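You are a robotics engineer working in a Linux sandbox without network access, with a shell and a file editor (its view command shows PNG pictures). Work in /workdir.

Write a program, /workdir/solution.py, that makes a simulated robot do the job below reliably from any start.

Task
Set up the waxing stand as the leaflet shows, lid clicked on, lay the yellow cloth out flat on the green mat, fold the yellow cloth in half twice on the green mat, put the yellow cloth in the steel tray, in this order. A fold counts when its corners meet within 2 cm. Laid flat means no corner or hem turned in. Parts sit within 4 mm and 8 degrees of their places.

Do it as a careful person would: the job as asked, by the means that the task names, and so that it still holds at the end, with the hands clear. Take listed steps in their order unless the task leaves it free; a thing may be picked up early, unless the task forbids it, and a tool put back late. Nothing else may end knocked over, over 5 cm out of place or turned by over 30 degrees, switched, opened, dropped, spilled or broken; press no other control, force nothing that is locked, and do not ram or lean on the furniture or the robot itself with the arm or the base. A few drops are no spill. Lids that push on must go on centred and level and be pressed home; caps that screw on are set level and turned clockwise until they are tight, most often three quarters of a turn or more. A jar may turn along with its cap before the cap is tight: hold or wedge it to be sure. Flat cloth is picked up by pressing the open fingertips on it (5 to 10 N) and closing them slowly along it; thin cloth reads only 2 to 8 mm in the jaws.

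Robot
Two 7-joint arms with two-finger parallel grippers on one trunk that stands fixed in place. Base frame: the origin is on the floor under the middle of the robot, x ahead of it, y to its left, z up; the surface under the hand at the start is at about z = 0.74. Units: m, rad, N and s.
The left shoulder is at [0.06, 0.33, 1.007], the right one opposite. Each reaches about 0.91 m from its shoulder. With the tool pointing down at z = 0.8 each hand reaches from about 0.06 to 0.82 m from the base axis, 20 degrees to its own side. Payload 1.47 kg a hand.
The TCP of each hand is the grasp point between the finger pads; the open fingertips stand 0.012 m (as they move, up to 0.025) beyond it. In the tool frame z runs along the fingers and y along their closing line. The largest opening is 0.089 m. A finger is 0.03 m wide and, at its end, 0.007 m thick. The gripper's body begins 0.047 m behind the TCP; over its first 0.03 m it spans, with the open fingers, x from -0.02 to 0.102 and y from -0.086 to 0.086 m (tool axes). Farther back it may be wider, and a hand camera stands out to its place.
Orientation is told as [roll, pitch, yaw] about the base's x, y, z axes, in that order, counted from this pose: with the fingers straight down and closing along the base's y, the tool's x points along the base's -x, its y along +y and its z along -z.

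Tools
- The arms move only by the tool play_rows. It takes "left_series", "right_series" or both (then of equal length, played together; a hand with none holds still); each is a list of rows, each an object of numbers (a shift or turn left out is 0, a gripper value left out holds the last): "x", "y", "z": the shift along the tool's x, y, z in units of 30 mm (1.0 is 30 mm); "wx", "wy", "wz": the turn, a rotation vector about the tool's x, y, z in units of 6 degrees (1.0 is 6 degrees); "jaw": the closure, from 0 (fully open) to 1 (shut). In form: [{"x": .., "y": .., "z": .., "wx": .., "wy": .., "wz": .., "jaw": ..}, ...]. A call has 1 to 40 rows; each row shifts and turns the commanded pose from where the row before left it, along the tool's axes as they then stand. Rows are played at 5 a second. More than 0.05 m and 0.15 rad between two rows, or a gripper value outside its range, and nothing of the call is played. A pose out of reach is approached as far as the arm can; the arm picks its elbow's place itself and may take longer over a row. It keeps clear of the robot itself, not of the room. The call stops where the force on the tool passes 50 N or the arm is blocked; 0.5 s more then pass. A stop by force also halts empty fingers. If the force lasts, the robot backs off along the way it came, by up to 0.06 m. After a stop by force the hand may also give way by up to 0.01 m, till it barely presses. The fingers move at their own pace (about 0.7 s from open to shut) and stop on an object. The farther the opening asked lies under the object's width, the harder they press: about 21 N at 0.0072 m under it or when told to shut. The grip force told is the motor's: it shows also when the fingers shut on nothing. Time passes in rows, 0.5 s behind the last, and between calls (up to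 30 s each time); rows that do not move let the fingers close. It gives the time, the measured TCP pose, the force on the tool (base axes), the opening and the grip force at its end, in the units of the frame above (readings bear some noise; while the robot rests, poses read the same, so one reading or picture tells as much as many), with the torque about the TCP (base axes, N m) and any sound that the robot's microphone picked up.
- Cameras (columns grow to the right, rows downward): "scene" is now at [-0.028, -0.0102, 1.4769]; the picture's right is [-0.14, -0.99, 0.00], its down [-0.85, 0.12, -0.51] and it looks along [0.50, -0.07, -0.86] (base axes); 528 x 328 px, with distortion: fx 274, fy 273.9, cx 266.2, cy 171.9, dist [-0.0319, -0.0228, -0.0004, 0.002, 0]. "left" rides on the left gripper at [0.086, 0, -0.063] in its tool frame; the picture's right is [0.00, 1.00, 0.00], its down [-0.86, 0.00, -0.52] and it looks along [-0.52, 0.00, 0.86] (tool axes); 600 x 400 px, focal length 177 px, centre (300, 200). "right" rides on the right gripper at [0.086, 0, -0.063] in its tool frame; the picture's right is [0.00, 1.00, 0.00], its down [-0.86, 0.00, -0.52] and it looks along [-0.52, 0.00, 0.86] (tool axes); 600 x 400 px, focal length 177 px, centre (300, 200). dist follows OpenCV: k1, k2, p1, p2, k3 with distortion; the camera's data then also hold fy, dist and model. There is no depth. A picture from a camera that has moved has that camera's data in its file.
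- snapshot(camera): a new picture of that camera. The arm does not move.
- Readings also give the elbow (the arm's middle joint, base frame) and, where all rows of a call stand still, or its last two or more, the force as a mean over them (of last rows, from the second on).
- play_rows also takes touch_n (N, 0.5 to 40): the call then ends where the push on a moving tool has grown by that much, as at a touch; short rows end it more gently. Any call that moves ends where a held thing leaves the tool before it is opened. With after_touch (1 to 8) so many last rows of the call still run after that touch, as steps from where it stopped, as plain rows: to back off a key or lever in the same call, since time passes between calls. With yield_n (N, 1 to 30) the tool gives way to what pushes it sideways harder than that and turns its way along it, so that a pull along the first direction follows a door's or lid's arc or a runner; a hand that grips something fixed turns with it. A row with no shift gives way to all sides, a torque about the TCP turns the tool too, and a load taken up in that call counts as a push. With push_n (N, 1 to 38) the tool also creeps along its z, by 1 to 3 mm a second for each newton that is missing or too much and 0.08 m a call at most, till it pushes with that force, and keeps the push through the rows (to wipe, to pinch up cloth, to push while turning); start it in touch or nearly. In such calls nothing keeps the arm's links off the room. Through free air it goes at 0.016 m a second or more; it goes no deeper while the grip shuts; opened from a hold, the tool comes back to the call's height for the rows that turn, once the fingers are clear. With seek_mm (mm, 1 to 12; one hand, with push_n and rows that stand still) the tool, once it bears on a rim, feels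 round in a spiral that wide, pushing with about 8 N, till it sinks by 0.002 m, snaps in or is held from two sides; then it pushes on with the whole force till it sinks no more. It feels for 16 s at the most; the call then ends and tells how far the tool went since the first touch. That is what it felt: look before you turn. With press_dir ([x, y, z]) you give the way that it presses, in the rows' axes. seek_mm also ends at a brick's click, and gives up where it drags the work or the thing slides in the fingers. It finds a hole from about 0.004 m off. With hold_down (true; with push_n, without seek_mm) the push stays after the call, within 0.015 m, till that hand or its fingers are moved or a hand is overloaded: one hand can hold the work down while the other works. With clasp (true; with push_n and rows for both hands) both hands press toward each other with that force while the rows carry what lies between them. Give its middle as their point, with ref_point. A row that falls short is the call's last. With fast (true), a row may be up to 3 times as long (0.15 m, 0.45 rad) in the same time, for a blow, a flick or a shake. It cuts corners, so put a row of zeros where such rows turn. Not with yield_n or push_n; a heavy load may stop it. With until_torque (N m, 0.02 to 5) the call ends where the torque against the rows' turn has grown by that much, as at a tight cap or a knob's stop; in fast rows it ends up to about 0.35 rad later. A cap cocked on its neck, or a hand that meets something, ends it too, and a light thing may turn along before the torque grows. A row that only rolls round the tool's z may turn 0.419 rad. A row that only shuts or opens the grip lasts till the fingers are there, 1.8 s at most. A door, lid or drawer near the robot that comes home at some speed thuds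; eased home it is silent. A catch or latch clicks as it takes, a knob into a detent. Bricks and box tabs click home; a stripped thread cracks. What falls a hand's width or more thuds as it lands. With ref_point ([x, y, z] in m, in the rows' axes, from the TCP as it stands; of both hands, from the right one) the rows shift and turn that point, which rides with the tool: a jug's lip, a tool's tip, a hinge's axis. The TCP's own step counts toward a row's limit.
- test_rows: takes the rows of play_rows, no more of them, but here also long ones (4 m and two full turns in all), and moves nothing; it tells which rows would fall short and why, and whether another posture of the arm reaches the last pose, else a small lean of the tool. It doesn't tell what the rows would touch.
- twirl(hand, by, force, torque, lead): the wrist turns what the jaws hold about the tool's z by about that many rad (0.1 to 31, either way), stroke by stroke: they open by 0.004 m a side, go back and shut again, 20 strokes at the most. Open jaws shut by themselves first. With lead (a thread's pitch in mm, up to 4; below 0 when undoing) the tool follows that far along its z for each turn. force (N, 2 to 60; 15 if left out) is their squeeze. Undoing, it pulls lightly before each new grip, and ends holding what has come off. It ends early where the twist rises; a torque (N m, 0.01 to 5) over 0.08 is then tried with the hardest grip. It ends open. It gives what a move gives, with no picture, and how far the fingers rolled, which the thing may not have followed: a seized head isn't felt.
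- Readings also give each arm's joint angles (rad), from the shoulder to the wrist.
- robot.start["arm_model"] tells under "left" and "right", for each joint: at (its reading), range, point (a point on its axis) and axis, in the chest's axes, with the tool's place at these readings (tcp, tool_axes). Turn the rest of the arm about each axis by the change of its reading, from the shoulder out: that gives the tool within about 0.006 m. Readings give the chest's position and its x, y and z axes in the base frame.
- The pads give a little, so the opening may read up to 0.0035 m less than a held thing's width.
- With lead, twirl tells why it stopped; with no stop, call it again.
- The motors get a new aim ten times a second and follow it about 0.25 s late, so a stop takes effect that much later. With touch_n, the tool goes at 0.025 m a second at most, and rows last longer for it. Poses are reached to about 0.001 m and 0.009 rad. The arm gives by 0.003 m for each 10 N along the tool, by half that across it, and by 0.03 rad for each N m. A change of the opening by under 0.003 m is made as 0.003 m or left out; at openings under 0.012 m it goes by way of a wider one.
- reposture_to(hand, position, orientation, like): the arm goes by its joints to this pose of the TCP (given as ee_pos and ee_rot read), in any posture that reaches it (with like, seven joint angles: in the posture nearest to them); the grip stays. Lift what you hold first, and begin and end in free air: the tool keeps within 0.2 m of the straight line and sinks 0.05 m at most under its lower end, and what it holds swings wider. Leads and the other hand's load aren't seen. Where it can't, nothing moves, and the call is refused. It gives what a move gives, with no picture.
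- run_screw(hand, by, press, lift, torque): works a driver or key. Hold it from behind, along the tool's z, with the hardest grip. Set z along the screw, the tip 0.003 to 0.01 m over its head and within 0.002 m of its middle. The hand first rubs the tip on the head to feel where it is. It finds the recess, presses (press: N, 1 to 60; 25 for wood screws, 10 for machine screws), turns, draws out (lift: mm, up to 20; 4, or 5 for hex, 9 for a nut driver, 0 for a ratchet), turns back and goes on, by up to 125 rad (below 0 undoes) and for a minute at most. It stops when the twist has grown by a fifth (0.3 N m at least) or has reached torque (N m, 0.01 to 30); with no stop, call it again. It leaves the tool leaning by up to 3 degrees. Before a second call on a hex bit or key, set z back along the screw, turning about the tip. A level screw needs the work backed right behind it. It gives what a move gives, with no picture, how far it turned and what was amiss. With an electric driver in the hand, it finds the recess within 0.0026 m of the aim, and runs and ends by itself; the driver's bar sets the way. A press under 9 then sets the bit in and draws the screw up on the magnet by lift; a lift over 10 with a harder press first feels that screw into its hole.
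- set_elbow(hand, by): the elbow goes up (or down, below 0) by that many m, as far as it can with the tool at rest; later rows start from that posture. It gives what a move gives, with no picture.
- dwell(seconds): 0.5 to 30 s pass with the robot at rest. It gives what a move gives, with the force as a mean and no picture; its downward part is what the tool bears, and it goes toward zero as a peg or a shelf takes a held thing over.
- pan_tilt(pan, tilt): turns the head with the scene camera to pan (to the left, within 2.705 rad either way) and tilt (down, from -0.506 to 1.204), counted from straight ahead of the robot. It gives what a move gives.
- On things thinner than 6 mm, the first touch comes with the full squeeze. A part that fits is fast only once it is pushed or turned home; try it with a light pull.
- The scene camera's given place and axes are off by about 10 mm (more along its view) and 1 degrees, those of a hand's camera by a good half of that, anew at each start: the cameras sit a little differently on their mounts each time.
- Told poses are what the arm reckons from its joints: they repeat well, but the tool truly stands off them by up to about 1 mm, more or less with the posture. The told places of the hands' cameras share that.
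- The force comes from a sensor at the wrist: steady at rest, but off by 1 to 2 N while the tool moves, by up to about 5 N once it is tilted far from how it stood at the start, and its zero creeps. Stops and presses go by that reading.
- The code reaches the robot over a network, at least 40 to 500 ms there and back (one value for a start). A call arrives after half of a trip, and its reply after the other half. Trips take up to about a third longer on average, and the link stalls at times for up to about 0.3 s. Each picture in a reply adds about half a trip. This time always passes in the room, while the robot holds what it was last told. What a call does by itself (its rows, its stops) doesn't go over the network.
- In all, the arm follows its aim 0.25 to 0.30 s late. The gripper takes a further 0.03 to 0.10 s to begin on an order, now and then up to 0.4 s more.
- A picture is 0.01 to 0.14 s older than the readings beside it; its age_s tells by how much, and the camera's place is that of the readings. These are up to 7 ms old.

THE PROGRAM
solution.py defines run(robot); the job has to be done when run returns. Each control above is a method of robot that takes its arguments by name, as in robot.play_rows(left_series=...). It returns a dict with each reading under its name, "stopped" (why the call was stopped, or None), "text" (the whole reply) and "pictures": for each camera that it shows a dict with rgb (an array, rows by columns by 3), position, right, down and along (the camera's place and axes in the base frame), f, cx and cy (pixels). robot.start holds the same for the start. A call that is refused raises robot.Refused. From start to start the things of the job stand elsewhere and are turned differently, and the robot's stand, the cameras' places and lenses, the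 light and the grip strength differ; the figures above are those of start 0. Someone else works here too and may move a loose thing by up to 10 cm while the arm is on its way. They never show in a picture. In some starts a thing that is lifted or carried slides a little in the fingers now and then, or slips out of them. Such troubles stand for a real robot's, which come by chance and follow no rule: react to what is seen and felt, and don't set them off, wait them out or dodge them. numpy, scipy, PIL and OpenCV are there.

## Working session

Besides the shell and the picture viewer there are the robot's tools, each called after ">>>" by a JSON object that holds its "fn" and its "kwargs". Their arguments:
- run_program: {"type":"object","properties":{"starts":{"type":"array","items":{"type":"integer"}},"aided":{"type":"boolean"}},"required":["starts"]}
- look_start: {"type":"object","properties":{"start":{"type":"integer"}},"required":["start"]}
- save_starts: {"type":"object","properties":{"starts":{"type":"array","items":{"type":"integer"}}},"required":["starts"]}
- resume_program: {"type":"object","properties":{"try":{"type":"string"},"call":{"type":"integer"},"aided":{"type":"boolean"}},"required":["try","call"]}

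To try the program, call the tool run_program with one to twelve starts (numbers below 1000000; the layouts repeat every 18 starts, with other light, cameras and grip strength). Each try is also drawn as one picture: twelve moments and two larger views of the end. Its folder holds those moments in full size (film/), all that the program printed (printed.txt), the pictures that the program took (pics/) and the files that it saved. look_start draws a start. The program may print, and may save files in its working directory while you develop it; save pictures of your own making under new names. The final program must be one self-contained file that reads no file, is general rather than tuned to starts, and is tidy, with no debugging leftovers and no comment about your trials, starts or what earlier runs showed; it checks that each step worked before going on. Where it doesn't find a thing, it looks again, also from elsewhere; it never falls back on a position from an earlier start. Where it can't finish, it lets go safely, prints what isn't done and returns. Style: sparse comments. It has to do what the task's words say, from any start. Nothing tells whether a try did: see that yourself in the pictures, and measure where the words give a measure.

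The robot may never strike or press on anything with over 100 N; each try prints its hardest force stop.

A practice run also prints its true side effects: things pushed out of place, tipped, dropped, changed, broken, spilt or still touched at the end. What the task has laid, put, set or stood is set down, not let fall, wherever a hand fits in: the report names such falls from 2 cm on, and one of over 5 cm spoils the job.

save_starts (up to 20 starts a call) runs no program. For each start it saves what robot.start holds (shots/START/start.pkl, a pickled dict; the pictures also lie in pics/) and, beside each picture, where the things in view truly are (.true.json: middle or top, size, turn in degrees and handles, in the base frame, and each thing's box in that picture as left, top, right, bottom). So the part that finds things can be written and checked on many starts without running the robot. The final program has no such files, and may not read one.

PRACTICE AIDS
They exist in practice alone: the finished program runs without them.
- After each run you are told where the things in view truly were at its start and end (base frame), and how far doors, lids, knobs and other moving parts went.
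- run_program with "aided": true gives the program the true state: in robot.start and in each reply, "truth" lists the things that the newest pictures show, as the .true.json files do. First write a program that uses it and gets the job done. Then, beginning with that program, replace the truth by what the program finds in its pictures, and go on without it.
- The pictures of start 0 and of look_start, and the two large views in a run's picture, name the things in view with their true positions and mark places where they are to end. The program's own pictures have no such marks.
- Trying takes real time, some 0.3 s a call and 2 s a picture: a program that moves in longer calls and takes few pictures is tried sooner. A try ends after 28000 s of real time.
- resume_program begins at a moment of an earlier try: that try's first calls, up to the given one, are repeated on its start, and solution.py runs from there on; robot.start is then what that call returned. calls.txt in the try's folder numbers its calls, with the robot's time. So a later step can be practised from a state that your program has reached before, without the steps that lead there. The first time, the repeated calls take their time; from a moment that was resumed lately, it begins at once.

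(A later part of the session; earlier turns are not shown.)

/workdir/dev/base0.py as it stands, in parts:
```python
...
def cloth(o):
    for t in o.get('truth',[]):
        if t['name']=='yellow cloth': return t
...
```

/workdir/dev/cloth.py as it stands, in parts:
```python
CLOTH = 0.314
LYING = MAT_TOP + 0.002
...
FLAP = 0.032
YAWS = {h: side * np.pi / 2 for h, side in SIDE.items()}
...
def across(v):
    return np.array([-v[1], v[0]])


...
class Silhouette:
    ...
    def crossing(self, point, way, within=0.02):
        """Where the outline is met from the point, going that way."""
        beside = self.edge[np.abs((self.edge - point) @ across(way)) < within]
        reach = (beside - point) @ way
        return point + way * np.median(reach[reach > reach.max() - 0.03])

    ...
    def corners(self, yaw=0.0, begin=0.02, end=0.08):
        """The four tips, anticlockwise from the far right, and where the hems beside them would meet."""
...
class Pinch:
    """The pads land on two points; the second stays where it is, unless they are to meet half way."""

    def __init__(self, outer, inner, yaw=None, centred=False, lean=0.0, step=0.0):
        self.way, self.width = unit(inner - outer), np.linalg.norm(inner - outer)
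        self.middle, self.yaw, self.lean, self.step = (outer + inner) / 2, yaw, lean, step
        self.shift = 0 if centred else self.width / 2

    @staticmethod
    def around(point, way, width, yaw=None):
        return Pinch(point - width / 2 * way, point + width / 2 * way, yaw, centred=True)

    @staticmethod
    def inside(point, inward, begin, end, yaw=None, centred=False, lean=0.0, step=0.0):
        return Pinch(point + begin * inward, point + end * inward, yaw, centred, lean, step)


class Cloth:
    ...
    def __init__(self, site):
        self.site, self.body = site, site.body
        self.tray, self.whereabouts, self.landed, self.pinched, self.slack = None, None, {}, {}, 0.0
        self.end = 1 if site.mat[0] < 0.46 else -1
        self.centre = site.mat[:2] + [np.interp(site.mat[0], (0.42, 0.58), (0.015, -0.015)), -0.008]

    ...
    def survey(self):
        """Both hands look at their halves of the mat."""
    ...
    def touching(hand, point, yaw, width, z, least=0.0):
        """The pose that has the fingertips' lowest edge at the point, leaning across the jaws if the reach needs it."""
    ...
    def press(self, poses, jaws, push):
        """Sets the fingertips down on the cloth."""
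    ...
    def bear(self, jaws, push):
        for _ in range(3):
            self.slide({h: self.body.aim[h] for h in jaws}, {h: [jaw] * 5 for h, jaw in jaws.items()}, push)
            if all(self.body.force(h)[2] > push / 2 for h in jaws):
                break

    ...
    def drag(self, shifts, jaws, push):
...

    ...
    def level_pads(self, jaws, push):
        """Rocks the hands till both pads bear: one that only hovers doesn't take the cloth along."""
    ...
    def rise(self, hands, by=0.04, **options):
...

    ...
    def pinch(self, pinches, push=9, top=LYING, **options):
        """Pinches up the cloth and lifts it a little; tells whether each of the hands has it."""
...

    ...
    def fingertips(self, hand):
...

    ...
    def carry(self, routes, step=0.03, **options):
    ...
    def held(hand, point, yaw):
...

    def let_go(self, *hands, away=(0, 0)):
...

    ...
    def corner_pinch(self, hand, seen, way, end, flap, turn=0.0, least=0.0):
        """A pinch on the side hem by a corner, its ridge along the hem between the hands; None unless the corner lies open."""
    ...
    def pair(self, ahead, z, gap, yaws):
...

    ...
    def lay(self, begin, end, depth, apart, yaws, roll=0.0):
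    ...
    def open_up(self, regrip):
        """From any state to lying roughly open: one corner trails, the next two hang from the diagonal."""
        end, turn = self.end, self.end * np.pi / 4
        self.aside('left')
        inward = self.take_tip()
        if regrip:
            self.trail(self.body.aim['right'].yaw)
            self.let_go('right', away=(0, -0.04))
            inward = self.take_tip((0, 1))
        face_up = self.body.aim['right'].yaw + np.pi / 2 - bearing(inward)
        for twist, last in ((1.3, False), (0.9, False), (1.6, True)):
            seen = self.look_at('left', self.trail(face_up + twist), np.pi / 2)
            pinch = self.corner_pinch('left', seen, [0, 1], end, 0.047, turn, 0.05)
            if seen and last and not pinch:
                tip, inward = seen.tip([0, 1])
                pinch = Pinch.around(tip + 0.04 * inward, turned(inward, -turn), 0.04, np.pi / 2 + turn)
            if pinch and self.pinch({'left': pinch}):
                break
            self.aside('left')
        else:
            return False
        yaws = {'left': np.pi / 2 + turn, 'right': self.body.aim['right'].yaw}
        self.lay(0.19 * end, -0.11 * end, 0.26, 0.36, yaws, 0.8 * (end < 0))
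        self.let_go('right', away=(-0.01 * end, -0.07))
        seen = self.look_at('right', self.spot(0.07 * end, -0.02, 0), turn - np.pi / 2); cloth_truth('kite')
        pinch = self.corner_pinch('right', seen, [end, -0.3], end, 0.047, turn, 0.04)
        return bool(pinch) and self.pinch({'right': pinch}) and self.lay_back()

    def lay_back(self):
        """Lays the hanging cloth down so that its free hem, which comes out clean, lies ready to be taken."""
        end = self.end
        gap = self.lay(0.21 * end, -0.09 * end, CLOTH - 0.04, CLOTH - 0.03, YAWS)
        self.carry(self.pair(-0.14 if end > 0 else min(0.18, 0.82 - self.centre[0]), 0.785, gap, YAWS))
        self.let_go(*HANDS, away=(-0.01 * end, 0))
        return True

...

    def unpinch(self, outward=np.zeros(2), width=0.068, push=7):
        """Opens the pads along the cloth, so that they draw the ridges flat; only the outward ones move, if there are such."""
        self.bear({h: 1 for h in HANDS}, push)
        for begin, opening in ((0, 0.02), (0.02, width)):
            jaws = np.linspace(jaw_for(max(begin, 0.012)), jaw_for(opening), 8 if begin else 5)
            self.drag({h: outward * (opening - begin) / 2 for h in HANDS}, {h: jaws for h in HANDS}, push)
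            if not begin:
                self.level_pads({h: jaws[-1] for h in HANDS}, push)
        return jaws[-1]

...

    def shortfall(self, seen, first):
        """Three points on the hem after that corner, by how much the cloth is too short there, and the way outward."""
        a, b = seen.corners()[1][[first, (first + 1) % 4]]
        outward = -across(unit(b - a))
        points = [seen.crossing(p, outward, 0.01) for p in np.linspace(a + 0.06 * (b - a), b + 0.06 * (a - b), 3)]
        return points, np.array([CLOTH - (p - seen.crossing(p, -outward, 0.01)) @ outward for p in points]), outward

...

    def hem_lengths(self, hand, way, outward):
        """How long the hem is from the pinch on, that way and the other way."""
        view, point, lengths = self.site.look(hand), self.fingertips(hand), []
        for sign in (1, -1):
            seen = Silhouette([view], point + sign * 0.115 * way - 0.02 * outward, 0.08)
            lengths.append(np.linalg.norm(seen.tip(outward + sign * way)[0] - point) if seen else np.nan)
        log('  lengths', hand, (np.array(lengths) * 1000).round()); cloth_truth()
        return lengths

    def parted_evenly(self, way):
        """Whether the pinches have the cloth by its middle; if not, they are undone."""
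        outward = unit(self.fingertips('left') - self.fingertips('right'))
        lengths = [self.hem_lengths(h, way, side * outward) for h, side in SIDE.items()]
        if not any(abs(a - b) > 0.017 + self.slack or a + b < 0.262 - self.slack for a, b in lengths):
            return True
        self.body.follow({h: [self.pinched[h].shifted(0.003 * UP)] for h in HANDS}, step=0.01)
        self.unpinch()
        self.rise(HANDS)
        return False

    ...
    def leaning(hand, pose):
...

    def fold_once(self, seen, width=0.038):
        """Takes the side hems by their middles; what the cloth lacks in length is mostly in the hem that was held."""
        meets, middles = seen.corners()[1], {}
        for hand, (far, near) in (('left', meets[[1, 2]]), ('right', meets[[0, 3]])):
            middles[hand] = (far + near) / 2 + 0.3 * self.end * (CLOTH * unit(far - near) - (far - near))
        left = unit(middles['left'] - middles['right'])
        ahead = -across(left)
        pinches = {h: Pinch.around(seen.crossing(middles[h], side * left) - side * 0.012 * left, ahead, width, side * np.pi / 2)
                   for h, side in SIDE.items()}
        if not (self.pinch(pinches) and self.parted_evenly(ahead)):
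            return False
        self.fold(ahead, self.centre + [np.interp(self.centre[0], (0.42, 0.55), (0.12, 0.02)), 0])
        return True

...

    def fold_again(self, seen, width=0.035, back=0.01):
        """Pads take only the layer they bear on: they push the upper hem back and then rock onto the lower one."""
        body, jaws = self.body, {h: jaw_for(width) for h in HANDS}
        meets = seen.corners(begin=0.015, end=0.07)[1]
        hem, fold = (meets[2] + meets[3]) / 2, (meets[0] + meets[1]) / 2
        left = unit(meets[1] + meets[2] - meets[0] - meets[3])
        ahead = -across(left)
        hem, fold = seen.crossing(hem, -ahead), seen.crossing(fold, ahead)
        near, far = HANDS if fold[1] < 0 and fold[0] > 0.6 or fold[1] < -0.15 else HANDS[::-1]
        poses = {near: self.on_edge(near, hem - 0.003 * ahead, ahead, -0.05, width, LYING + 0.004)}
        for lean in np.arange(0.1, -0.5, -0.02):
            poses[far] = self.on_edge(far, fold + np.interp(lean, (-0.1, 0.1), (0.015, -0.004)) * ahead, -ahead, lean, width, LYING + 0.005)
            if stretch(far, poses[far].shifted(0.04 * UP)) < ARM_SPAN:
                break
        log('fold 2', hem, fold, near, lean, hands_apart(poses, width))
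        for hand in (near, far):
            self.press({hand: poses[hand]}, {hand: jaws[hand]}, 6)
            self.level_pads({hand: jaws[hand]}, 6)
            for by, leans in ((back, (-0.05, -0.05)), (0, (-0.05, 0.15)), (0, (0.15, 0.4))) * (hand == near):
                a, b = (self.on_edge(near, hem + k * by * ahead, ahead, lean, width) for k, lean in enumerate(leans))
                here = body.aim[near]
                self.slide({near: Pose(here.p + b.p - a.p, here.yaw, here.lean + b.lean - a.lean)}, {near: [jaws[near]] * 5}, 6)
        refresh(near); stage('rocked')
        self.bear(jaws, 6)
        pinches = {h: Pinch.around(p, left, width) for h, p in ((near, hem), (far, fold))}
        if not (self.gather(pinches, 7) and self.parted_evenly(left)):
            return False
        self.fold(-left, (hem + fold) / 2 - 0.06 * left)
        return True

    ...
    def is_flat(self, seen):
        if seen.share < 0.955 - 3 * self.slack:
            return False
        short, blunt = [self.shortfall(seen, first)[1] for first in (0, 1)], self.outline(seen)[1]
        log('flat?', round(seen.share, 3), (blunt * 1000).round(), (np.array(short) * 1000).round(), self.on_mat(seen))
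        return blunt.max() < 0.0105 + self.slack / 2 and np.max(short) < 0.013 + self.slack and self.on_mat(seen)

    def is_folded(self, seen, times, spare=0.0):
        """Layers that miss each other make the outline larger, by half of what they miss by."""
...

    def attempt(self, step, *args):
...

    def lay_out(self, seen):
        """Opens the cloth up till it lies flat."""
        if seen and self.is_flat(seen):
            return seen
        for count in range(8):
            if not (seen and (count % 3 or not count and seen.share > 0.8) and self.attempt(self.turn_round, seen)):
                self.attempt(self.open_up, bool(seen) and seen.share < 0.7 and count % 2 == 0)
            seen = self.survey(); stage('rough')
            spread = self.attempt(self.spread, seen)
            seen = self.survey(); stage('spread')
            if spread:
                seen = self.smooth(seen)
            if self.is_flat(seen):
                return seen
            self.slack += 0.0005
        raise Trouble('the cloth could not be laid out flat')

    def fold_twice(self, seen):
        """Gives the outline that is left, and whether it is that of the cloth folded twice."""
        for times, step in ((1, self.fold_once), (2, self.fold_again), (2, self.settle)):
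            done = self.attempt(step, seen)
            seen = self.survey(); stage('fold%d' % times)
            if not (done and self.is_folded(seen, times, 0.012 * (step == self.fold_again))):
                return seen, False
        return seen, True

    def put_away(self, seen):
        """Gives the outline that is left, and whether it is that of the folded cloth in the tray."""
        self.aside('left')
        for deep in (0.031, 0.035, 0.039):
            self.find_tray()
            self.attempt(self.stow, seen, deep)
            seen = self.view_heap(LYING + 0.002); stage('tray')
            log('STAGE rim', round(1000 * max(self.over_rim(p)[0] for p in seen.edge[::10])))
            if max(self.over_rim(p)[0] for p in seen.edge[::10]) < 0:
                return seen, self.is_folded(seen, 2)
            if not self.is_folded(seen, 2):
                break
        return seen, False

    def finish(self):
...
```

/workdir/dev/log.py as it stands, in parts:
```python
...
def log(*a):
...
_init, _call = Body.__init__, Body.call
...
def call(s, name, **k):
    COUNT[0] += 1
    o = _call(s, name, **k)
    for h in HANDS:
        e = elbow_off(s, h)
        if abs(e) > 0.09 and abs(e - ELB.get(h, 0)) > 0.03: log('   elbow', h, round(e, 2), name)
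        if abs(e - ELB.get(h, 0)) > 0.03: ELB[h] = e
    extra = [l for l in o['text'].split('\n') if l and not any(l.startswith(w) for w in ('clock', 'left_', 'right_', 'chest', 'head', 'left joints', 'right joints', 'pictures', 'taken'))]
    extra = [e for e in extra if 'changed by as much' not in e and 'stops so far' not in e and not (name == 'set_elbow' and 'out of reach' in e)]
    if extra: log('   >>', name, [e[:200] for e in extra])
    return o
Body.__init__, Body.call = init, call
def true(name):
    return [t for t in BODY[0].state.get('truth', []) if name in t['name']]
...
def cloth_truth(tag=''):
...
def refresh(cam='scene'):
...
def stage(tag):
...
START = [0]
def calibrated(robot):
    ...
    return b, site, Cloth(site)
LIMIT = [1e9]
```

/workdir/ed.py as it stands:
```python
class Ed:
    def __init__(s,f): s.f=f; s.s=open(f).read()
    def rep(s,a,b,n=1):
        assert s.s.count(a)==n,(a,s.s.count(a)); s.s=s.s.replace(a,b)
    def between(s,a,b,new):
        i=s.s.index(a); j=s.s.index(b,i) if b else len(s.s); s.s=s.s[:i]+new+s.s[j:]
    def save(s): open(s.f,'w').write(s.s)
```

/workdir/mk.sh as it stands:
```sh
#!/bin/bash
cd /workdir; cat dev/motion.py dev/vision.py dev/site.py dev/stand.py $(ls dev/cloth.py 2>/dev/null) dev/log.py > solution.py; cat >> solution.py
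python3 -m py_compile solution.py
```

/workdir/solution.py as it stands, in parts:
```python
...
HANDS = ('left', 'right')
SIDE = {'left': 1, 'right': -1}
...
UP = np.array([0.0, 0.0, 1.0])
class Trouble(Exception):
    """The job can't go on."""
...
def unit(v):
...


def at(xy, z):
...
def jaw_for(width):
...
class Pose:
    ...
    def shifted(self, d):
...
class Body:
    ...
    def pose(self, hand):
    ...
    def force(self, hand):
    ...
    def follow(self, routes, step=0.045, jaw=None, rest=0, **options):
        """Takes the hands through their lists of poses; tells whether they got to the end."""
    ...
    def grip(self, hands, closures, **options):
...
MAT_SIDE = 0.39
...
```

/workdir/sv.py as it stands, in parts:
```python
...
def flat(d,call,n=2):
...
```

```bash
cd /workdir && cp dev/cloth.py dev/cloth_v13.py && python3 - <<'E'
from ed import Ed
e=Ed('dev/cloth.py')
e.rep("self.end = 1 if site.mat[0] < 0.46 else -1","self.end = 1 if site.mat[0] < 0.51 else -1")
e.rep("self.pinch({'right': pinch}) and self.lay_back()","self.pinch({'right': pinch}) and self.lay_down(end)")
e.between("    def lay_back(self):","    def unpinch(",'''    def lay_down(self, end):
        """Lays the hanging cloth down toward that end of the mat; the free hem, at the other end, comes out clean."""
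        gap = self.lay(-0.21 * end, 0.09 * end, CLOTH - 0.04, CLOTH - 0.03, YAWS)
        self.carry(self.pair(np.clip(0.18 * end, 0.26 - self.centre[0], 0.82 - self.centre[0]), 0.785, gap, YAWS))
        self.let_go(*HANDS, away=(0.01 * end, 0))
        return True

    def lay_anew(self, seen, end):
        """Takes the hem at that end by its corners, if they lie open, and lays the cloth down again."""
        pinches = {h: self.corner_pinch(h, seen, [end, side], end, FLAP) for h, side in SIDE.items()}
        return (all(pinches.values()) and seen.share > 0.6 and
                abs(np.linalg.norm(pinches['left'].middle - pinches['right'].middle) - CLOTH + 0.026) < 0.03 and
                self.pinch(pinches) and self.lay_down(end))

    def tug(self, seen, end, push=7):
        """Drags the cloth by the corners of its clean hem, under shut fingertips, so that the rest falls flat behind it."""
        if seen.share < 0.6:
            return False
        meets = seen.corners()[1][[1, 0] if end > 0 else [2, 3]]
        left = unit(meets[0] - meets[1])
        outward, bent = -end * across(left), CLOTH + 0.004 - np.linalg.norm(meets[0] - meets[1])
        ahead = self.site.mat[0] + end * (MAT_SIDE / 2 - 0.021)
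        aside = meets.mean(0)[1] + np.clip(self.centre[1] - meets.mean(0)[1], -0.012, 0.012)
        poses, shifts, jaws = {}, {}, {h: [1] * 3 for h in HANDS}
        for (hand, side), corner in zip(SIDE.items(), meets):
            point = seen.crossing(corner - side * 0.02 * left, outward, 0.008) - 0.009 * outward
            there = np.array([ahead, aside + side * (CLOTH / 2 - 0.018)])
            leaned = [self.touching(hand, p, YAWS[hand], 0, LYING + 0.004).shifted(at(point - p, 0)) for p in (point, there)]
            poses[hand], shifts[hand] = max(leaned, key=lambda p: np.linalg.norm(p.lean)), there - point
        log('tug', end, 'bent', round(1000 * bent), [(s * 1000).round() for s in shifts.values()])
        self.press(poses, {h: 1 for h in HANDS}, push)
        apart = {h: side * np.clip(bent / 2, 0.002, 0.012) * left for h, side in SIDE.items()}
        self.drag(apart, jaws, push)
        rows = int(np.linalg.norm(shifts['left']) / 0.008) + 2
        self.drag({h: shifts[h] - apart[h] for h in HANDS}, {h: [1] * rows for h in HANDS}, push)
        log('  tugged', [self.body.force(h) for h in HANDS])
        self.rise(HANDS)
        return True

''')
e.between("    def unpinch(","    def shortfall(",'''    def unpinch(self, width, push=7):
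        """Opens the pads along the cloth, so that they draw the ridges flat."""
        self.bear({h: 1 for h in HANDS}, push)
        for jaws in (np.linspace(jaw_for(0.012), jaw_for(0.02), 5), np.linspace(jaw_for(0.02), jaw_for(width), 8)):
            self.drag({h: np.zeros(2) for h in HANDS}, {h: jaws for h in HANDS}, push)
            self.level_pads({h: jaws[-1] for h in HANDS}, push)
        self.rise(HANDS)

''')
e.between("    def shortfall(","    def hem_lengths(",'''    @staticmethod
    def shortfall(seen, first):
        """By how much the cloth is too short from three points on the hem after that corner."""
        a, b = seen.corners()[1][[first, first + 1]]
        outward = -across(unit(b - a))
        return [CLOTH - (seen.crossing(p, outward, 0.01) - seen.crossing(p, -outward, 0.01)) @ outward
                for p in np.linspace(a + 0.06 * (b - a), b + 0.06 * (a - b), 3)]

''')
e.rep("[self.shortfall(seen, first)[1] for first in (0, 1)]","[self.shortfall(seen, first) for first in (0, 1)]")
e.between("    def parted_evenly(","    @staticmethod\n    def leaning",'''    def parted_evenly(self, way, width):
        """Whether the pinches have the cloth by its middle; if not, they are undone."""
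        outward = unit(self.fingertips('left') - self.fingertips('right'))
        lengths = [self.hem_lengths(h, way, side * outward) for h, side in SIDE.items()]
        if not any(abs(a - b) > 0.019 + self.slack or a + b < CLOTH - width - 0.014 - self.slack for a, b in lengths):
            return True
        self.body.follow({h: [self.pinched[h].shifted(0.003 * UP)] for h in HANDS}, step=0.01)
        self.unpinch(width + 0.025)
        return False

    def fold(self, way, end, draw=0.0):
        """Lifts the cloth by the line between the hands and lays both halves down together, going that way."""
        body, top = self.body, CLOTH / 2 + 0.011
        shift = end - np.mean([self.fingertips(h) for h in HANDS], 0)
        path = [(0.19 + draw, top), (0.16 + draw, top - 0.035)] + [(draw + 0.015, 0.025), (0.015, 0.02)] * bool(draw) + [(0, 0.005)]
        if draw:
            self.carry({h: [self.leaning(h, p.shifted(0.045 * UP))] for h, p in self.pinched.items()}, step=0.02, rest=1)
            outward = unit(self.fingertips('left') - self.fingertips('right')); [self.hem_lengths(h, way, side * outward) for h, side in SIDE.items()]
        for xy, z in [((0, 0), top)] + [(shift - back * way, z) for back, z in path]:
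            self.carry({h: [self.leaning(h, p.shifted(at(xy, z)))] for h, p in self.pinched.items()}, step=0.02, rest=2 * (z == top))
            if z == top: refresh('right'); cloth_truth('hang')
        body.grip(HANDS, [jaw_for(0.02)])
        if not body.follow({h: [self.leaning(h, body.aim[h].shifted(at(0.04 * way, z))) for z in (0, 0.05)] for h in HANDS}, step=0.012):
            self.rise(HANDS)

''')
e.between("    def fold_once(","    @staticmethod\n    def on_edge",'''    def fold_once(self, seen, width=0.054):
        """Takes the side hems by their middles; what the cloth lacks in length is mostly in the hem that was held."""
        meets, middles = seen.corners()[1], {}
        for hand, (far, near) in (('left', meets[[1, 2]]), ('right', meets[[0, 3]])):
            middles[hand] = (far + near) / 2 - 0.3 * self.end * (CLOTH * unit(far - near) - (far - near))
        left = unit(middles['left'] - middles['right'])
        ahead = -across(left)
        pinches = {h: Pinch.around(seen.crossing(middles[h], side * left) - side * 0.012 * left, ahead, width, side * np.pi / 2)
                   for h, side in SIDE.items()}
        if not (self.pinch(pinches) and self.parted_evenly(ahead, width)):
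            return False
        self.fold(ahead, self.centre + [np.interp(self.centre[0], (0.42, 0.55), (0.12, 0.02)), 0])
        return True

''')
e.rep("def fold_again(self, seen, width=0.035, back=0.01):\n        \"\"\"Pads take only the layer they bear on: they push the upper hem back and then rock onto the lower one.\"\"\"\n","def fold_again(self, seen, width=0.035, back=0.015):\n        \"\"\"Pads take only the layer they bear on: they push the upper hem back and then rock onto the lower one.\"\"\"\n        width = WIDTH2[0]\n")
e.rep("        hem, fold = seen.crossing(hem, -ahead), seen.crossing(fold, ahead)\n","        hem, fold = seen.crossing(hem + 0.002 * left, -ahead), seen.crossing(fold + 0.002 * left, ahead)\n")
e.rep("self.parted_evenly(left)):","self.parted_evenly(left, width)):")
e.rep("self.fold(-left, (hem + fold) / 2 - 0.06 * left)","self.fold(-left, (hem + fold) / 2 - 0.085 * left, 0.04)")
e.between("    def lay_out(","    def put_away(",'''    def lay_out(self, seen):
        """Opens the cloth up till it lies flat."""
        if seen and self.is_flat(seen):
            return seen
        for count in range(9):
            if not (seen and (count % 3 or not count and seen.share > 0.8) and self.attempt(self.lay_anew, seen, self.end)):
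                self.attempt(self.open_up, bool(seen) and seen.share < 0.7 and count % 2 == 0)
            seen = self.survey(); stage('rough')
            if self.attempt(self.lay_anew, seen, -self.end):
                seen = self.survey(); stage('anew')
                self.attempt(self.tug, seen, self.end)
            seen = self.survey(); stage('tug')
            if self.is_flat(seen):
                return seen
            self.slack += 0.0004
        raise Trouble('the cloth could not be laid out flat')

    def fold_twice(self, seen):
        """Gives the outline that is left, and whether it is that of the cloth folded twice."""
        for times, step in ((1, self.fold_once), (2, self.fold_again)):
            done = self.attempt(step, seen)
            seen = self.survey(); stage('fold%d' % times)
            if times == 2 and done and not self.is_folded(seen, 2) and self.is_folded(seen, 2, 0.012):
                self.attempt(self.settle, seen)
                seen = self.survey(); stage('fold2')
            if not (done and self.is_folded(seen, times)):
                return seen, False
        return seen, True

''')
e.save()
e=Ed('dev/log.py')
e.rep("LIMIT = [1e9]","LIMIT = [1e9]\nWIDTH2 = [0.035]")
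e.rep("    if extra: log('   >>', name, [e[:200] for e in extra])\n","    if extra: log('   >>', name, [e[:200] for e in extra])\n    if any('passed its limit' in e for e in extra):\n        for h in HANDS: log('      was', h, before[h], 'now', np.round(s.state[h + '_joint angles'], 2), s.pose(h).p, s.pose(h).lean, s.force(h))\n")
e.rep("    o = _call(s, name, **k)\n","    before = {h: (np.round(s.state[h + '_joint angles'], 2), s.pose(h).p) for h in HANDS}\n    o = _call(s, name, **k)\n")
e.save()
E
cat > dev/run_cloth.py <<'E'
@guarded
def run(robot):
    LIMIT[0]=430
    b,site,c=calibrated(robot)
    WIDTH2[0]=(0.036,0.054)[[0,1,2,3,5,8,9,10,11,13,15,17].index(START[0])%2]; log('STAGE w2',WIDTH2[0])
    LIMIT[0]+=b.state['clock']
    c.finish(); log('STAGE DONE',round(b.state['clock']))
E
./mk.sh < dev/run_cloth.py && python3 undef.py solution.py
```

```text
undefined set()
unused ['variant', 'verbose', 'on_level', 'set_up']
self attrs set()
```

>>> {"fn": "run_program", "kwargs": {"starts": [0,1,2,3,5,8,9,10,11,13,15,17], "aided": true}}

```text
start 0: the program ran to its end; ended at 536 s after 258 calls; force stops 0; side effects: none; picture: runs/114_start0/film.png
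truly, at the start (base frame, m): wax pot middle [0.537, 0.386, 0.769], turned -16.0 degrees; felt dauber middle [0.383, 0.382, 0.777], turned -5.0 degrees; billet rest middle [0.43, 0.245, 0.767], turned 23.0 degrees; billet rest middle [0.6, 0.287, 0.767], turned -104.0 degrees; sample billet middle [0.55, 0.465, 0.752], turned 175.0 degrees; pot lid middle [0.51, 0.237, 0.748], turned -161.0 degrees; yellow cloth middle [0.429, -0.445, 0.763], its own corners [[0.423, -0.402, 0.745], [0.339, -0.497, 0.774], [0.42, -0.467, 0.774], [0.565, -0.412, 0.741]], 28% lying open; green mat top [0.435, -0.055, 0.743], turned -90.0 degrees; wax tray top [0.403, -0.431, 0.744], turned -117.0 degrees; steel tray middle [0.403, -0.431, 0.752], turned -117.0 degrees; leaflet middle [0.789, 0.153, 0.873], turned -90.0 degrees
truly, at the end (base frame, m): wax pot middle [0.537, 0.386, 0.769], turned -16.0 degrees; felt dauber middle [0.383, 0.382, 0.777], turned -5.0 degrees; billet rest middle [0.43, 0.245, 0.767], turned 23.0 degrees; billet rest middle [0.6, 0.287, 0.767], turned -104.0 degrees; sample billet middle [0.55, 0.465, 0.752], turned 175.0 degrees; pot lid middle [0.51, 0.237, 0.748], turned -161.0 degrees; yellow cloth middle [0.518, -0.071, 0.746], its own corners [[0.364, 0.077, 0.747], [0.647, 0.067, 0.741], [0.605, -0.221, 0.744], [0.38, -0.236, 0.744]], 83% lying open; green mat top [0.435, -0.055, 0.743], turned -90.0 degrees; wax tray top [0.403, -0.431, 0.744], turned -117.0 degrees; steel tray middle [0.403, -0.431, 0.752], turned -117.0 degrees; leaflet middle [0.789, 0.153, 0.873], turned -90.0 degrees

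start 1: the program ran to its end; ended at 626 s after 248 calls; force stops 0; side effects: none; picture: runs/114_start1/film.png
truly, at the start (base frame, m): wax pot middle [0.611, 0.297, 0.769], turned 100.0 degrees; felt dauber middle [0.787, 0.364, 0.777], turned -57.0 degrees; billet rest middle [0.67, 0.366, 0.767], turned 3.0 degrees; billet rest middle [0.548, 0.354, 0.767], turned 21.0 degrees; sample billet middle [0.752, 0.532, 0.752], turned 158.0 degrees; pot lid middle [0.632, 0.469, 0.748], turned 85.0 degrees; yellow cloth middle [0.579, -0.31, 0.763], its own corners [[0.543, -0.287, 0.745], [0.561, -0.412, 0.774], [0.59, -0.331, 0.774], [0.642, -0.185, 0.741]], 28% lying open; green mat top [0.585, 0.045, 0.743], turned -90.0 degrees; steel tray middle [0.551, -0.322, 0.752], turned -67.0 degrees
truly, at the end (base frame, m): wax pot middle [0.611, 0.297, 0.769], turned 100.0 degrees; felt dauber middle [0.787, 0.364, 0.777], turned -57.0 degrees; billet rest middle [0.67, 0.366, 0.767], turned 3.0 degrees; billet rest middle [0.548, 0.354, 0.767], turned 21.0 degrees; sample billet middle [0.752, 0.532, 0.752], turned 158.0 degrees; pot lid middle [0.632, 0.469, 0.748], turned 85.0 degrees; yellow cloth middle [0.492, 0.036, 0.746], its own corners [[0.627, 0.196, 0.744], [0.629, -0.108, 0.752], [0.416, -0.123, 0.744], [0.44, 0.189, 0.744]], 78% lying open; green mat top [0.585, 0.045, 0.743], turned -90.0 degrees; wax tray top [0.551, -0.322, 0.744], turned -67.0 degrees; steel tray middle [0.551, -0.322, 0.752], turned -67.0 degrees; leaflet middle [0.961, 0.299, 0.873], turned -91.0 degrees

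start 2: the program ran to its end; ended at 498 s after 238 calls; force stops 0; side effects: none; picture: runs/114_start2/film.png
truly, at the start (base frame, m): wax pot middle [0.701, 0.365, 0.769], turned 83.0 degrees; felt dauber middle [0.529, 0.352, 0.777], turned 49.0 degrees; billet rest middle [0.607, 0.37, 0.767], turned 159.0 degrees; billet rest middle [0.496, 0.576, 0.767], turned -34.0 degrees; sample billet middle [0.61, 0.521, 0.752], turned -78.0 degrees; pot lid middle [0.716, 0.48, 0.748], turned 97.0 degrees; yellow cloth middle [0.589, -0.305, 0.763], its own corners [[0.555, -0.279, 0.745], [0.562, -0.406, 0.774], [0.598, -0.327, 0.775], [0.662, -0.186, 0.741]], 28% lying open; green mat top [0.535, 0.045, 0.743], turned -90.0 degrees; steel tray middle [0.56, -0.314, 0.752], turned -72.0 degrees
truly, at the end (base frame, m): wax pot middle [0.701, 0.365, 0.769], turned 83.0 degrees; felt dauber middle [0.529, 0.352, 0.777], turned 49.0 degrees; billet rest middle [0.607, 0.37, 0.767], turned 159.0 degrees; billet rest middle [0.496, 0.576, 0.767], turned -34.0 degrees; sample billet middle [0.61, 0.521, 0.752], turned -78.0 degrees; pot lid middle [0.716, 0.48, 0.748], turned 97.0 degrees; yellow cloth middle [0.601, -0.002, 0.753], its own corners [[0.597, 0.063, 0.769], [0.683, -0.074, 0.744], [0.647, -0.114, 0.744], [0.465, 0.032, 0.756]], 31% lying open; green mat top [0.535, 0.045, 0.743], turned -90.0 degrees; wax tray top [0.56, -0.314, 0.744], turned -72.0 degrees; steel tray middle [0.56, -0.314, 0.752], turned -72.0 degrees; leaflet middle [0.874, 0.447, 0.873], turned -88.0 degrees

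start 3: the program ran to its end; ended at 615 s after 275 calls; force stops 0; side effects: none; picture: runs/114_start3/film.png
truly, at the start (base frame, m): wax pot middle [0.668, 0.324, 0.769], turned -151.0 degrees; felt dauber middle [0.482, 0.424, 0.777], turned -149.0 degrees; billet rest middle [0.518, 0.512, 0.767], turned -102.0 degrees; billet rest middle [0.57, 0.411, 0.767], turned -175.0 degrees; sample billet middle [0.655, 0.567, 0.752], turned -101.0 degrees; pot lid middle [0.642, 0.42, 0.748], turned -179.0 degrees; yellow cloth middle [0.484, -0.259, 0.763], its own corners [[0.457, -0.226, 0.745], [0.436, -0.351, 0.774], [0.489, -0.282, 0.774], [0.582, -0.158, 0.741]], 28% lying open; green mat top [0.485, 0.095, 0.743], turned -90.0 degrees; wax tray top [0.454, -0.261, 0.744], turned -84.0 degrees; steel tray middle [0.454, -0.261, 0.752], turned -84.0 degrees; leaflet middle [0.832, 0.356, 0.873], turned -86.0 degrees
truly, at the end (base frame, m): wax pot middle [0.668, 0.324, 0.769], turned -151.0 degrees; felt dauber middle [0.482, 0.424, 0.777], turned -149.0 degrees; billet rest middle [0.518, 0.512, 0.767], turned -102.0 degrees; billet rest middle [0.57, 0.411, 0.767], turned -175.0 degrees; sample billet middle [0.655, 0.567, 0.752], turned -101.0 degrees; pot lid middle [0.642, 0.42, 0.748], turned -179.0 degrees; yellow cloth middle [0.56, 0.092, 0.746], its own corners [[0.419, 0.253, 0.744], [0.667, 0.235, 0.744], [0.666, -0.053, 0.744], [0.406, -0.062, 0.744]], 85% lying open; green mat top [0.485, 0.095, 0.743], turned -90.0 degrees; wax tray top [0.454, -0.261, 0.744], turned -84.0 degrees; steel tray middle [0.454, -0.261, 0.752], turned -84.0 degrees; leaflet middle [0.832, 0.356, 0.873], turned -86.0 degrees

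start 5: the program ran to its end; ended at 456 s after 202 calls; force stops 1, the hardest at 52 N; side effects: none; picture: runs/114_start5/film.png
truly, at the start (base frame, m): wax pot middle [0.645, 0.593, 0.769], turned 171.0 degrees; felt dauber middle [0.558, 0.319, 0.777], turned 96.0 degrees; billet rest middle [0.49, 0.291, 0.767], turned -19.0 degrees; billet rest middle [0.683, 0.303, 0.767], turned 90.0 degrees; sample billet middle [0.665, 0.46, 0.752], turned 140.0 degrees; pot lid middle [0.53, 0.524, 0.748], turned 108.0 degrees; yellow cloth middle [0.611, -0.279, 0.763], its own corners [[0.587, -0.243, 0.745], [0.553, -0.365, 0.774], [0.613, -0.302, 0.774], [0.719, -0.189, 0.741]], 28% lying open; green mat top [0.535, 0.045, 0.743], turned -90.0 degrees; wax tray top [0.581, -0.278, 0.744], turned -90.0 degrees; steel tray middle [0.581, -0.278, 0.752], turned -90.0 degrees
truly, at the end (base frame, m): wax pot middle [0.645, 0.593, 0.769], turned 171.0 degrees; felt dauber middle [0.558, 0.319, 0.777], turned 96.0 degrees; billet rest middle [0.49, 0.291, 0.767], turned -19.0 degrees; billet rest middle [0.683, 0.303, 0.767], turned 90.0 degrees; sample billet middle [0.665, 0.46, 0.752], turned 140.0 degrees; pot lid middle [0.53, 0.524, 0.748], turned 108.0 degrees; yellow cloth middle [0.516, 0.04, 0.744], its own corners [[0.36, 0.202, 0.744], [0.354, -0.111, 0.744], [0.672, -0.122, 0.744], [0.676, 0.193, 0.744]], 99% lying open; green mat top [0.535, 0.045, 0.743], turned -90.0 degrees; wax tray top [0.581, -0.278, 0.744], turned -90.0 degrees; steel tray middle [0.581, -0.278, 0.752], turned -90.0 degrees; leaflet middle [0.892, 0.435, 0.873], turned -91.0 degrees

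start 8: the program ran to its end; ended at 576 s after 249 calls; force stops 0; side effects: none; picture: runs/114_start8/film.png
truly, at the start (base frame, m): wax pot middle [0.471, 0.232, 0.769], turned -89.0 degrees; felt dauber middle [0.387, 0.569, 0.777], turned -8.0 degrees; billet rest middle [0.611, 0.266, 0.767], turned -148.0 degrees; billet rest middle [0.477, 0.403, 0.767], turned 87.0 degrees; sample billet middle [0.57, 0.505, 0.752], turned 125.0 degrees; pot lid middle [0.507, 0.325, 0.748], turned -149.0 degrees; yellow cloth middle [0.564, -0.359, 0.763], its own corners [[0.53, -0.333, 0.745], [0.536, -0.46, 0.774], [0.573, -0.382, 0.775], [0.639, -0.241, 0.741]], 28% lying open; green mat top [0.485, -0.005, 0.743], turned -90.0 degrees; wax tray top [0.535, -0.368, 0.744], turned -72.0 degrees; steel tray middle [0.535, -0.368, 0.752], turned -72.0 degrees
truly, at the end (base frame, m): wax pot middle [0.471, 0.232, 0.769], turned -89.0 degrees; felt dauber middle [0.387, 0.569, 0.777], turned -8.0 degrees; billet rest middle [0.611, 0.266, 0.767], turned -148.0 degrees; billet rest middle [0.477, 0.403, 0.767], turned 87.0 degrees; sample billet middle [0.57, 0.505, 0.752], turned 125.0 degrees; pot lid middle [0.507, 0.325, 0.748], turned -149.0 degrees; yellow cloth middle [0.564, -0.016, 0.746], its own corners [[0.688, -0.157, 0.746], [0.419, -0.179, 0.744], [0.42, 0.13, 0.753], [0.643, 0.144, 0.744]], 80% lying open; green mat top [0.485, -0.005, 0.743], turned -90.0 degrees; wax tray top [0.535, -0.368, 0.744], turned -72.0 degrees; steel tray middle [0.535, -0.368, 0.752], turned -72.0 degrees; leaflet middle [0.845, 0.336, 0.873], turned -94.0 degrees

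start 9: the program ran to its end; ended at 613 s after 303 calls; force stops 0; side effects: none; picture: runs/114_start9/film.png
truly, at the start (base frame, m): wax pot middle [0.485, 0.148, 0.769], turned -152.0 degrees; felt dauber middle [0.293, 0.392, 0.777], turned 164.0 degrees; billet rest middle [0.426, 0.244, 0.767], turned 126.0 degrees; billet rest middle [0.558, 0.216, 0.767], turned 167.0 degrees; sample billet middle [0.392, 0.393, 0.752], turned 78.0 degrees; pot lid middle [0.371, 0.15, 0.748], turned 165.0 degrees; yellow cloth middle [0.448, -0.466, 0.763], its own corners [[0.429, -0.427, 0.745], [0.38, -0.544, 0.774], [0.447, -0.49, 0.774], [0.566, -0.39, 0.741]], 28% lying open; green mat top [0.385, -0.105, 0.743], turned -90.0 degrees; leaflet middle [0.729, 0.172, 0.873], turned -80.0 degrees; steel tray middle [0.418, -0.461, 0.752], turned -98.0 degrees
truly, at the end (base frame, m): wax pot middle [0.485, 0.148, 0.769], turned -152.0 degrees; felt dauber middle [0.293, 0.392, 0.777], turned 164.0 degrees; billet rest middle [0.426, 0.244, 0.767], turned 126.0 degrees; billet rest middle [0.558, 0.216, 0.767], turned 167.0 degrees; sample billet middle [0.392, 0.393, 0.752], turned 78.0 degrees; pot lid middle [0.371, 0.15, 0.748], turned 165.0 degrees; yellow cloth middle [0.478, -0.12, 0.746], its own corners [[0.576, 0.053, 0.746], [0.557, -0.259, 0.744], [0.336, -0.286, 0.755], [0.332, 0.025, 0.744]], 81% lying open; green mat top [0.385, -0.105, 0.743], turned -90.0 degrees; wax tray top [0.418, -0.461, 0.744], turned -98.0 degrees; steel tray middle [0.418, -0.461, 0.752], turned -98.0 degrees; leaflet middle [0.729, 0.172, 0.873], turned -80.0 degrees

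start 10: the program ran to its end; ended at 569 s after 261 calls; force stops 0; side effects: none; picture: runs/114_start10/film.png
truly, at the start (base frame, m): wax pot middle [0.689, 0.415, 0.769], turned -100.0 degrees; felt dauber middle [0.52, 0.531, 0.777], turned 131.0 degrees; billet rest middle [0.529, 0.301, 0.767], turned -112.0 degrees; billet rest middle [0.659, 0.318, 0.767], turned -106.0 degrees; sample billet middle [0.657, 0.25, 0.752], turned 3.0 degrees; pot lid middle [0.588, 0.406, 0.748], turned 67.0 degrees; yellow cloth middle [0.496, -0.368, 0.763], its own corners [[0.472, -0.333, 0.745], [0.438, -0.454, 0.774], [0.498, -0.392, 0.774], [0.604, -0.28, 0.741]], 28% lying open; green mat top [0.535, -0.005, 0.743], turned -90.0 degrees; steel tray middle [0.466, -0.368, 0.752], turned -91.0 degrees
truly, at the end (base frame, m): wax pot middle [0.689, 0.415, 0.769], turned -100.0 degrees; felt dauber middle [0.52, 0.531, 0.777], turned 131.0 degrees; billet rest middle [0.529, 0.301, 0.767], turned -112.0 degrees; billet rest middle [0.659, 0.318, 0.767], turned -106.0 degrees; sample billet middle [0.657, 0.25, 0.752], turned 3.0 degrees; pot lid middle [0.588, 0.406, 0.748], turned 67.0 degrees; yellow cloth middle [0.464, -0.015, 0.745], its own corners [[0.367, -0.169, 0.744], [0.368, 0.137, 0.743], [0.612, 0.137, 0.744], [0.609, -0.177, 0.744]], 84% lying open; green mat top [0.535, -0.005, 0.743], turned -90.0 degrees; wax tray top [0.466, -0.368, 0.744], turned -91.0 degrees; steel tray middle [0.466, -0.368, 0.752], turned -91.0 degrees; leaflet middle [0.901, 0.297, 0.873], turned -87.0 degrees

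start 11: the program ran to its end; ended at 427 s after 180 calls; force stops 0; side effects: none; picture: runs/114_start11/film.png
truly, at the start (base frame, m): wax pot middle [0.614, 0.203, 0.769], turned -5.0 degrees; felt dauber middle [0.618, 0.379, 0.777], turned 164.0 degrees; billet rest middle [0.637, 0.287, 0.767], turned -31.0 degrees; billet rest middle [0.711, 0.268, 0.767], turned 129.0 degrees; sample billet middle [0.748, 0.431, 0.752], turned -36.0 degrees; pot lid middle [0.711, 0.193, 0.748], turned 0.0 degrees; yellow cloth middle [0.639, -0.41, 0.763], its own corners [[0.602, -0.388, 0.745], [0.623, -0.513, 0.774], [0.651, -0.431, 0.774], [0.699, -0.283, 0.741]], 28% lying open; green mat top [0.585, -0.055, 0.743], turned -90.0 degrees; steel tray middle [0.612, -0.422, 0.752], turned -66.0 degrees
truly, at the end (base frame, m): wax pot middle [0.614, 0.203, 0.769], turned -5.0 degrees; felt dauber middle [0.618, 0.379, 0.777], turned 164.0 degrees; billet rest middle [0.637, 0.287, 0.767], turned -31.0 degrees; billet rest middle [0.711, 0.268, 0.767], turned 129.0 degrees; sample billet middle [0.748, 0.431, 0.752], turned -36.0 degrees; pot lid middle [0.711, 0.193, 0.748], turned 0.0 degrees; yellow cloth middle [0.609, -0.408, 0.748], its own corners [[0.524, -0.367, 0.744], [0.515, -0.373, 0.749], [0.507, -0.365, 0.75], [0.51, -0.365, 0.748]], 26% lying open; green mat top [0.585, -0.055, 0.743], turned -90.0 degrees; wax tray top [0.612, -0.422, 0.744], turned -66.0 degrees; steel tray middle [0.612, -0.422, 0.752], turned -66.0 degrees

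start 13: the program ran to its end; ended at 479 s after 237 calls; force stops 0; side effects: none; picture: runs/114_start13/film.png
truly, at the start (base frame, m): wax pot middle [0.39, 0.065, 0.769], turned 144.0 degrees; felt dauber middle [0.352, 0.239, 0.777], turned 171.0 degrees; billet rest middle [0.474, 0.129, 0.767], turned 16.0 degrees; billet rest middle [0.513, 0.044, 0.767], turned 92.0 degrees; sample billet middle [0.462, 0.292, 0.752], turned -26.0 degrees; pot lid middle [0.39, 0.167, 0.748], turned 93.0 degrees; yellow cloth middle [0.413, -0.595, 0.763], its own corners [[0.402, -0.554, 0.745], [0.33, -0.658, 0.774], [0.407, -0.618, 0.774], [0.544, -0.546, 0.741]], 28% lying open; green mat top [0.385, -0.205, 0.743], turned -90.0 degrees; wax tray top [0.385, -0.585, 0.744], turned -110.0 degrees; steel tray middle [0.385, -0.585, 0.752], turned -110.0 degrees; leaflet middle [0.706, 0.082, 0.873], turned -84.0 degrees
truly, at the end (base frame, m): wax pot middle [0.39, 0.065, 0.769], turned 144.0 degrees; felt dauber middle [0.352, 0.239, 0.777], turned 171.0 degrees; billet rest middle [0.474, 0.129, 0.767], turned 16.0 degrees; billet rest middle [0.513, 0.044, 0.767], turned 92.0 degrees; sample billet middle [0.462, 0.292, 0.752], turned -26.0 degrees; pot lid middle [0.39, 0.167, 0.748], turned 93.0 degrees; yellow cloth middle [0.463, -0.254, 0.747], its own corners [[0.396, -0.184, 0.748], [0.411, -0.164, 0.746], [0.383, -0.179, 0.747], [0.385, -0.182, 0.744]], 26% lying open; green mat top [0.385, -0.205, 0.743], turned -90.0 degrees; wax tray top [0.385, -0.585, 0.744], turned -110.0 degrees; steel tray middle [0.385, -0.585, 0.752], turned -110.0 degrees; leaflet middle [0.706, 0.082, 0.873], turned -84.0 degrees

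start 15: the program ran to its end; ended at 535 s after 246 calls; force stops 0; side effects: none; picture: runs/114_start15/film.png
truly, at the start (base frame, m): wax pot middle [0.618, 0.297, 0.769], turned -79.0 degrees; felt dauber middle [0.806, 0.278, 0.777], turned -155.0 degrees; billet rest middle [0.751, 0.431, 0.767], turned -137.0 degrees; billet rest middle [0.618, 0.213, 0.767], turned -84.0 degrees; sample billet middle [0.627, 0.474, 0.752], turned 157.0 degrees; pot lid middle [0.714, 0.281, 0.748], turned 77.0 degrees; yellow cloth middle [0.678, -0.36, 0.763], its own corners [[0.659, -0.321, 0.745], [0.608, -0.437, 0.774], [0.676, -0.383, 0.774], [0.797, -0.286, 0.741]], 28% lying open; green mat top [0.635, -0.005, 0.743], turned -90.0 degrees; wax tray top [0.648, -0.355, 0.744], turned -99.0 degrees
truly, at the end (base frame, m): wax pot middle [0.618, 0.297, 0.769], turned -79.0 degrees; felt dauber middle [0.806, 0.278, 0.777], turned -155.0 degrees; billet rest middle [0.751, 0.431, 0.767], turned -137.0 degrees; billet rest middle [0.618, 0.213, 0.767], turned -84.0 degrees; sample billet middle [0.627, 0.474, 0.752], turned 157.0 degrees; pot lid middle [0.714, 0.281, 0.748], turned 77.0 degrees; yellow cloth middle [0.546, -0.025, 0.746], its own corners [[0.455, 0.136, 0.744], [0.692, 0.124, 0.744], [0.691, -0.186, 0.746], [0.462, -0.177, 0.744]], 81% lying open; green mat top [0.635, -0.005, 0.743], turned -90.0 degrees; wax tray top [0.648, -0.355, 0.744], turned -99.0 degrees; steel tray middle [0.648, -0.355, 0.752], turned -99.0 degrees; leaflet middle [0.982, 0.374, 0.873], turned -94.0 degrees

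start 17: the program ran to its end; ended at 604 s after 287 calls; force stops 0; side effects: none; picture: runs/114_start17/film.png
truly, at the start (base frame, m): wax pot middle [0.663, 0.2, 0.769], turned -87.0 degrees; felt dauber middle [0.683, 0.424, 0.777], turned 177.0 degrees; billet rest middle [0.796, 0.21, 0.767], turned 28.0 degrees; billet rest middle [0.88, 0.437, 0.767], turned -88.0 degrees; sample billet middle [0.722, 0.504, 0.752], turned 179.0 degrees; pot lid middle [0.678, 0.349, 0.748], turned 13.0 degrees; yellow cloth middle [0.692, -0.397, 0.763], its own corners [[0.659, -0.37, 0.745], [0.662, -0.496, 0.774], [0.7, -0.42, 0.775], [0.769, -0.28, 0.741]], 28% lying open; green mat top [0.685, -0.055, 0.743], turned -90.0 degrees; wax tray top [0.663, -0.405, 0.744], turned -74.0 degrees
truly, at the end (base frame, m): wax pot middle [0.663, 0.2, 0.769], turned -87.0 degrees; felt dauber middle [0.683, 0.424, 0.777], turned 177.0 degrees; billet rest middle [0.796, 0.21, 0.767], turned 28.0 degrees; billet rest middle [0.88, 0.437, 0.767], turned -88.0 degrees; sample billet middle [0.722, 0.504, 0.752], turned 179.0 degrees; pot lid middle [0.678, 0.349, 0.748], turned 13.0 degrees; yellow cloth middle [0.598, -0.065, 0.747], its own corners [[0.512, -0.221, 0.744], [0.521, 0.082, 0.744], [0.742, 0.086, 0.744], [0.72, -0.137, 0.748]], 73% lying open; green mat top [0.685, -0.055, 0.743], turned -90.0 degrees; wax tray top [0.663, -0.405, 0.744], turned -74.0 degrees; steel tray middle [0.663, -0.405, 0.752], turned -74.0 degrees
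```

```bash
cd /workdir && ./st.sh 114
```

```text
== 114_start0 w2 0.036 
  #65 rough 0.82/17 anew 0.9/25 tug 0.98/6 flat? 1.021 [4 5 2 5] [[-0 -2 -3][-2 -2 -5]] True 
  #118 F1 0.48 [4, 6] over [-3 5 8 2] 0.513 FOLD2 0.26 max24 over [ 2 8 11 5] 0.268 over [ 2 8 11 5] 0.268 TRAY 0.28 max40 rim -4 over [-5 -5 21 -6] 0.26 
  #258 rough 0.83/24 CRASH
== 114_start1 w2 0.054 
  #90 rough 0.84/23 missed lay_anew tug 0.84/23 
  #119 rough 0.8/21 anew 0.89/25 tug 1.0/4 flat? 1.025 [4 3 3 2] [[-3 -3 -4][-6 -2 -0]] True 
  #164 F1 0.51 [12, 30] over [-5 18 9 3] 0.531 
  #248 rough 0.78/23 CRASH
== 114_start10 w2 0.054 
  #91 rough 0.88/27 anew 0.9/26 tug 1.0/9 flat? 1.015 [4 4 2 4] [[-2 -4 -5][-6 -0 4]] True 
  #143 F1 0.49 [3, 5] over [-9 2 10 4] 0.507 FOLD2 0.33 max145 over [ 45 -5 1 -19] 0.335 over [ 45 -5 1 -19] 0.335 over [ 45 -5 1 -19] 0.335 
  #261 rough 0.84/13 CRASH
== 114_start11 w2 0.036 
  #75 rough 0.8/12 anew 0.91/26 tug 1.0/6 flat? 1.032 [4 4 3 3] [[ -2 -3 -5][-10 -5 -2]] True 
  #121 F1 0.51 [1, 5] over [1 7 9 6] 0.522 FOLD2 0.25 max21 over [ 6 4 9 -6] 0.264 over [ 6 4 9 -6] 0.264 TRAY 0.26 max18 rim -10 over [ 0 -8 8 -10] 0.249 DONE 426
== 114_start13 w2 0.054 
  #88 rough 0.83/30 anew 0.83/29 tug 0.95/15 flat? 0.968 [5 6 4 3] [[-0 7 14][ 3 1 1]] True 
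  #140 rough 0.92/23 anew 0.9/25 tug 0.96/16 flat? 0.991 [6 6 4 3] [[-1 1 8][ 2 -0 -2]] True 
  #191 F1 0.48 [6, 9] over [2 4 5 2] 0.513 FOLD2 0.26 max32 over [ 9 18 10 -18] 0.266 over [ 9 18 10 -18] 0.266 over [ 9 18 10 -18] 0.266 CRASH
== 114_start15 w2 0.036 
  #69 rough 0.83/13 anew 0.89/26 tug 1.0/6 flat? 1.028 [4 3 4 5] [[-3 -2 -6][-9 -2 -0]] True 
  #116 F1 0.5 [6, 6] over [-8 7 10 5] 0.514 FOLD2 0.27 max37 over [-7 -7 35 -3] 0.284 over [-7 -7 35 -3] 0.284 over [-7 -7 35 -3] 0.284 
  #246 rough 0.81/24 CRASH
== 114_start17 w2 0.054 
  #92 rough 0.8/16 anew 0.89/25 tug 0.97/12 flat? 1.0 [6 5 1 4] [[ 0 7 -2][-4 -1 -2]] True 
  #140 F1 0.51 [3, 5] over [-2 -1 7 1] 0.509 <reach x3> FOLD2 0.27 max17 over [ 1 7 17 3] 0.27 over [ 1 7 17 3] 0.27 FOLD2 0.26 max23 over [ 5 3 17 4] 0.27 
  #287 rough 0.73/26 CRASH
== 114_start2 w2 0.036 
  #69 rough 0.79/25 missed lay_anew tug 0.79/25 
  #93 rough 0.81/18 anew 0.91/26 tug 1.0/4 flat? 1.025 [4 2 3 4] [[-3 -3 -2][-3 -2 -5]] True 
  #140 F1 0.53 [21, 24] over [-0 13 6 15] 0.554 missed open_up 
  #238 rough 0.31/43 CRASH
== 114_start3 w2 0.054 
  #88 rough 0.89/27 anew 0.88/25 tug 0.99/8 flat? 1.012 [4 4 3 3] [[-4 2 -1][-1 -1 -5]] True 
  #139 F1 0.49 [2, 4] over [-0 4 9 4] 0.511 FOLD2 0.28 max31 over [20 -3 9 -3] 0.284 over [20 -3 9 -3] 0.284 FOLD2 0.27 max35 over [20 -6 23 -1] 0.285 
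  #275 rough 0.85/24 CRASH
== 114_start5 w2 0.036 FORCE slipped open_up the cloth slipped out of the fingers 
  #85 rough 0.65/37 missed lay_anew tug 0.65/37 missed lay_anew 
  #173 rough 0.88/25 anew 0.87/25 tug 0.99/7 flat? 1.014 [5 1 4 1] [[-2 0 -3][-3 -0 0]] True CRASH
== 114_start8 w2 0.054 missed open_up 
  #76 rough 0.31/38 missed lay_anew tug 0.31/38 missed lay_anew missed open_up 
  #153 rough 0.26/44 missed lay_anew tug 0.26/44 missed lay_anew 
  #249 rough 0.8/28 CRASH
== 114_start9 w2 0.036 
  #89 rough 0.86/20 anew 0.91/25 tug 0.99/7 flat? 1.017 [4 4 3 6] [[-1 -2 -0][-2 -2 -3]] True 
  #143 F1 0.49 [1, 7] over [ 1 5 11 4] 0.522 FOLD2 0.26 max19 over [10 16 10 1] 0.275 over [10 16 10 1] 0.275 FOLD2 0.26 max23 over [13 8 16 3] 0.278 
  #303 rough 0.81/28 CRASH
```

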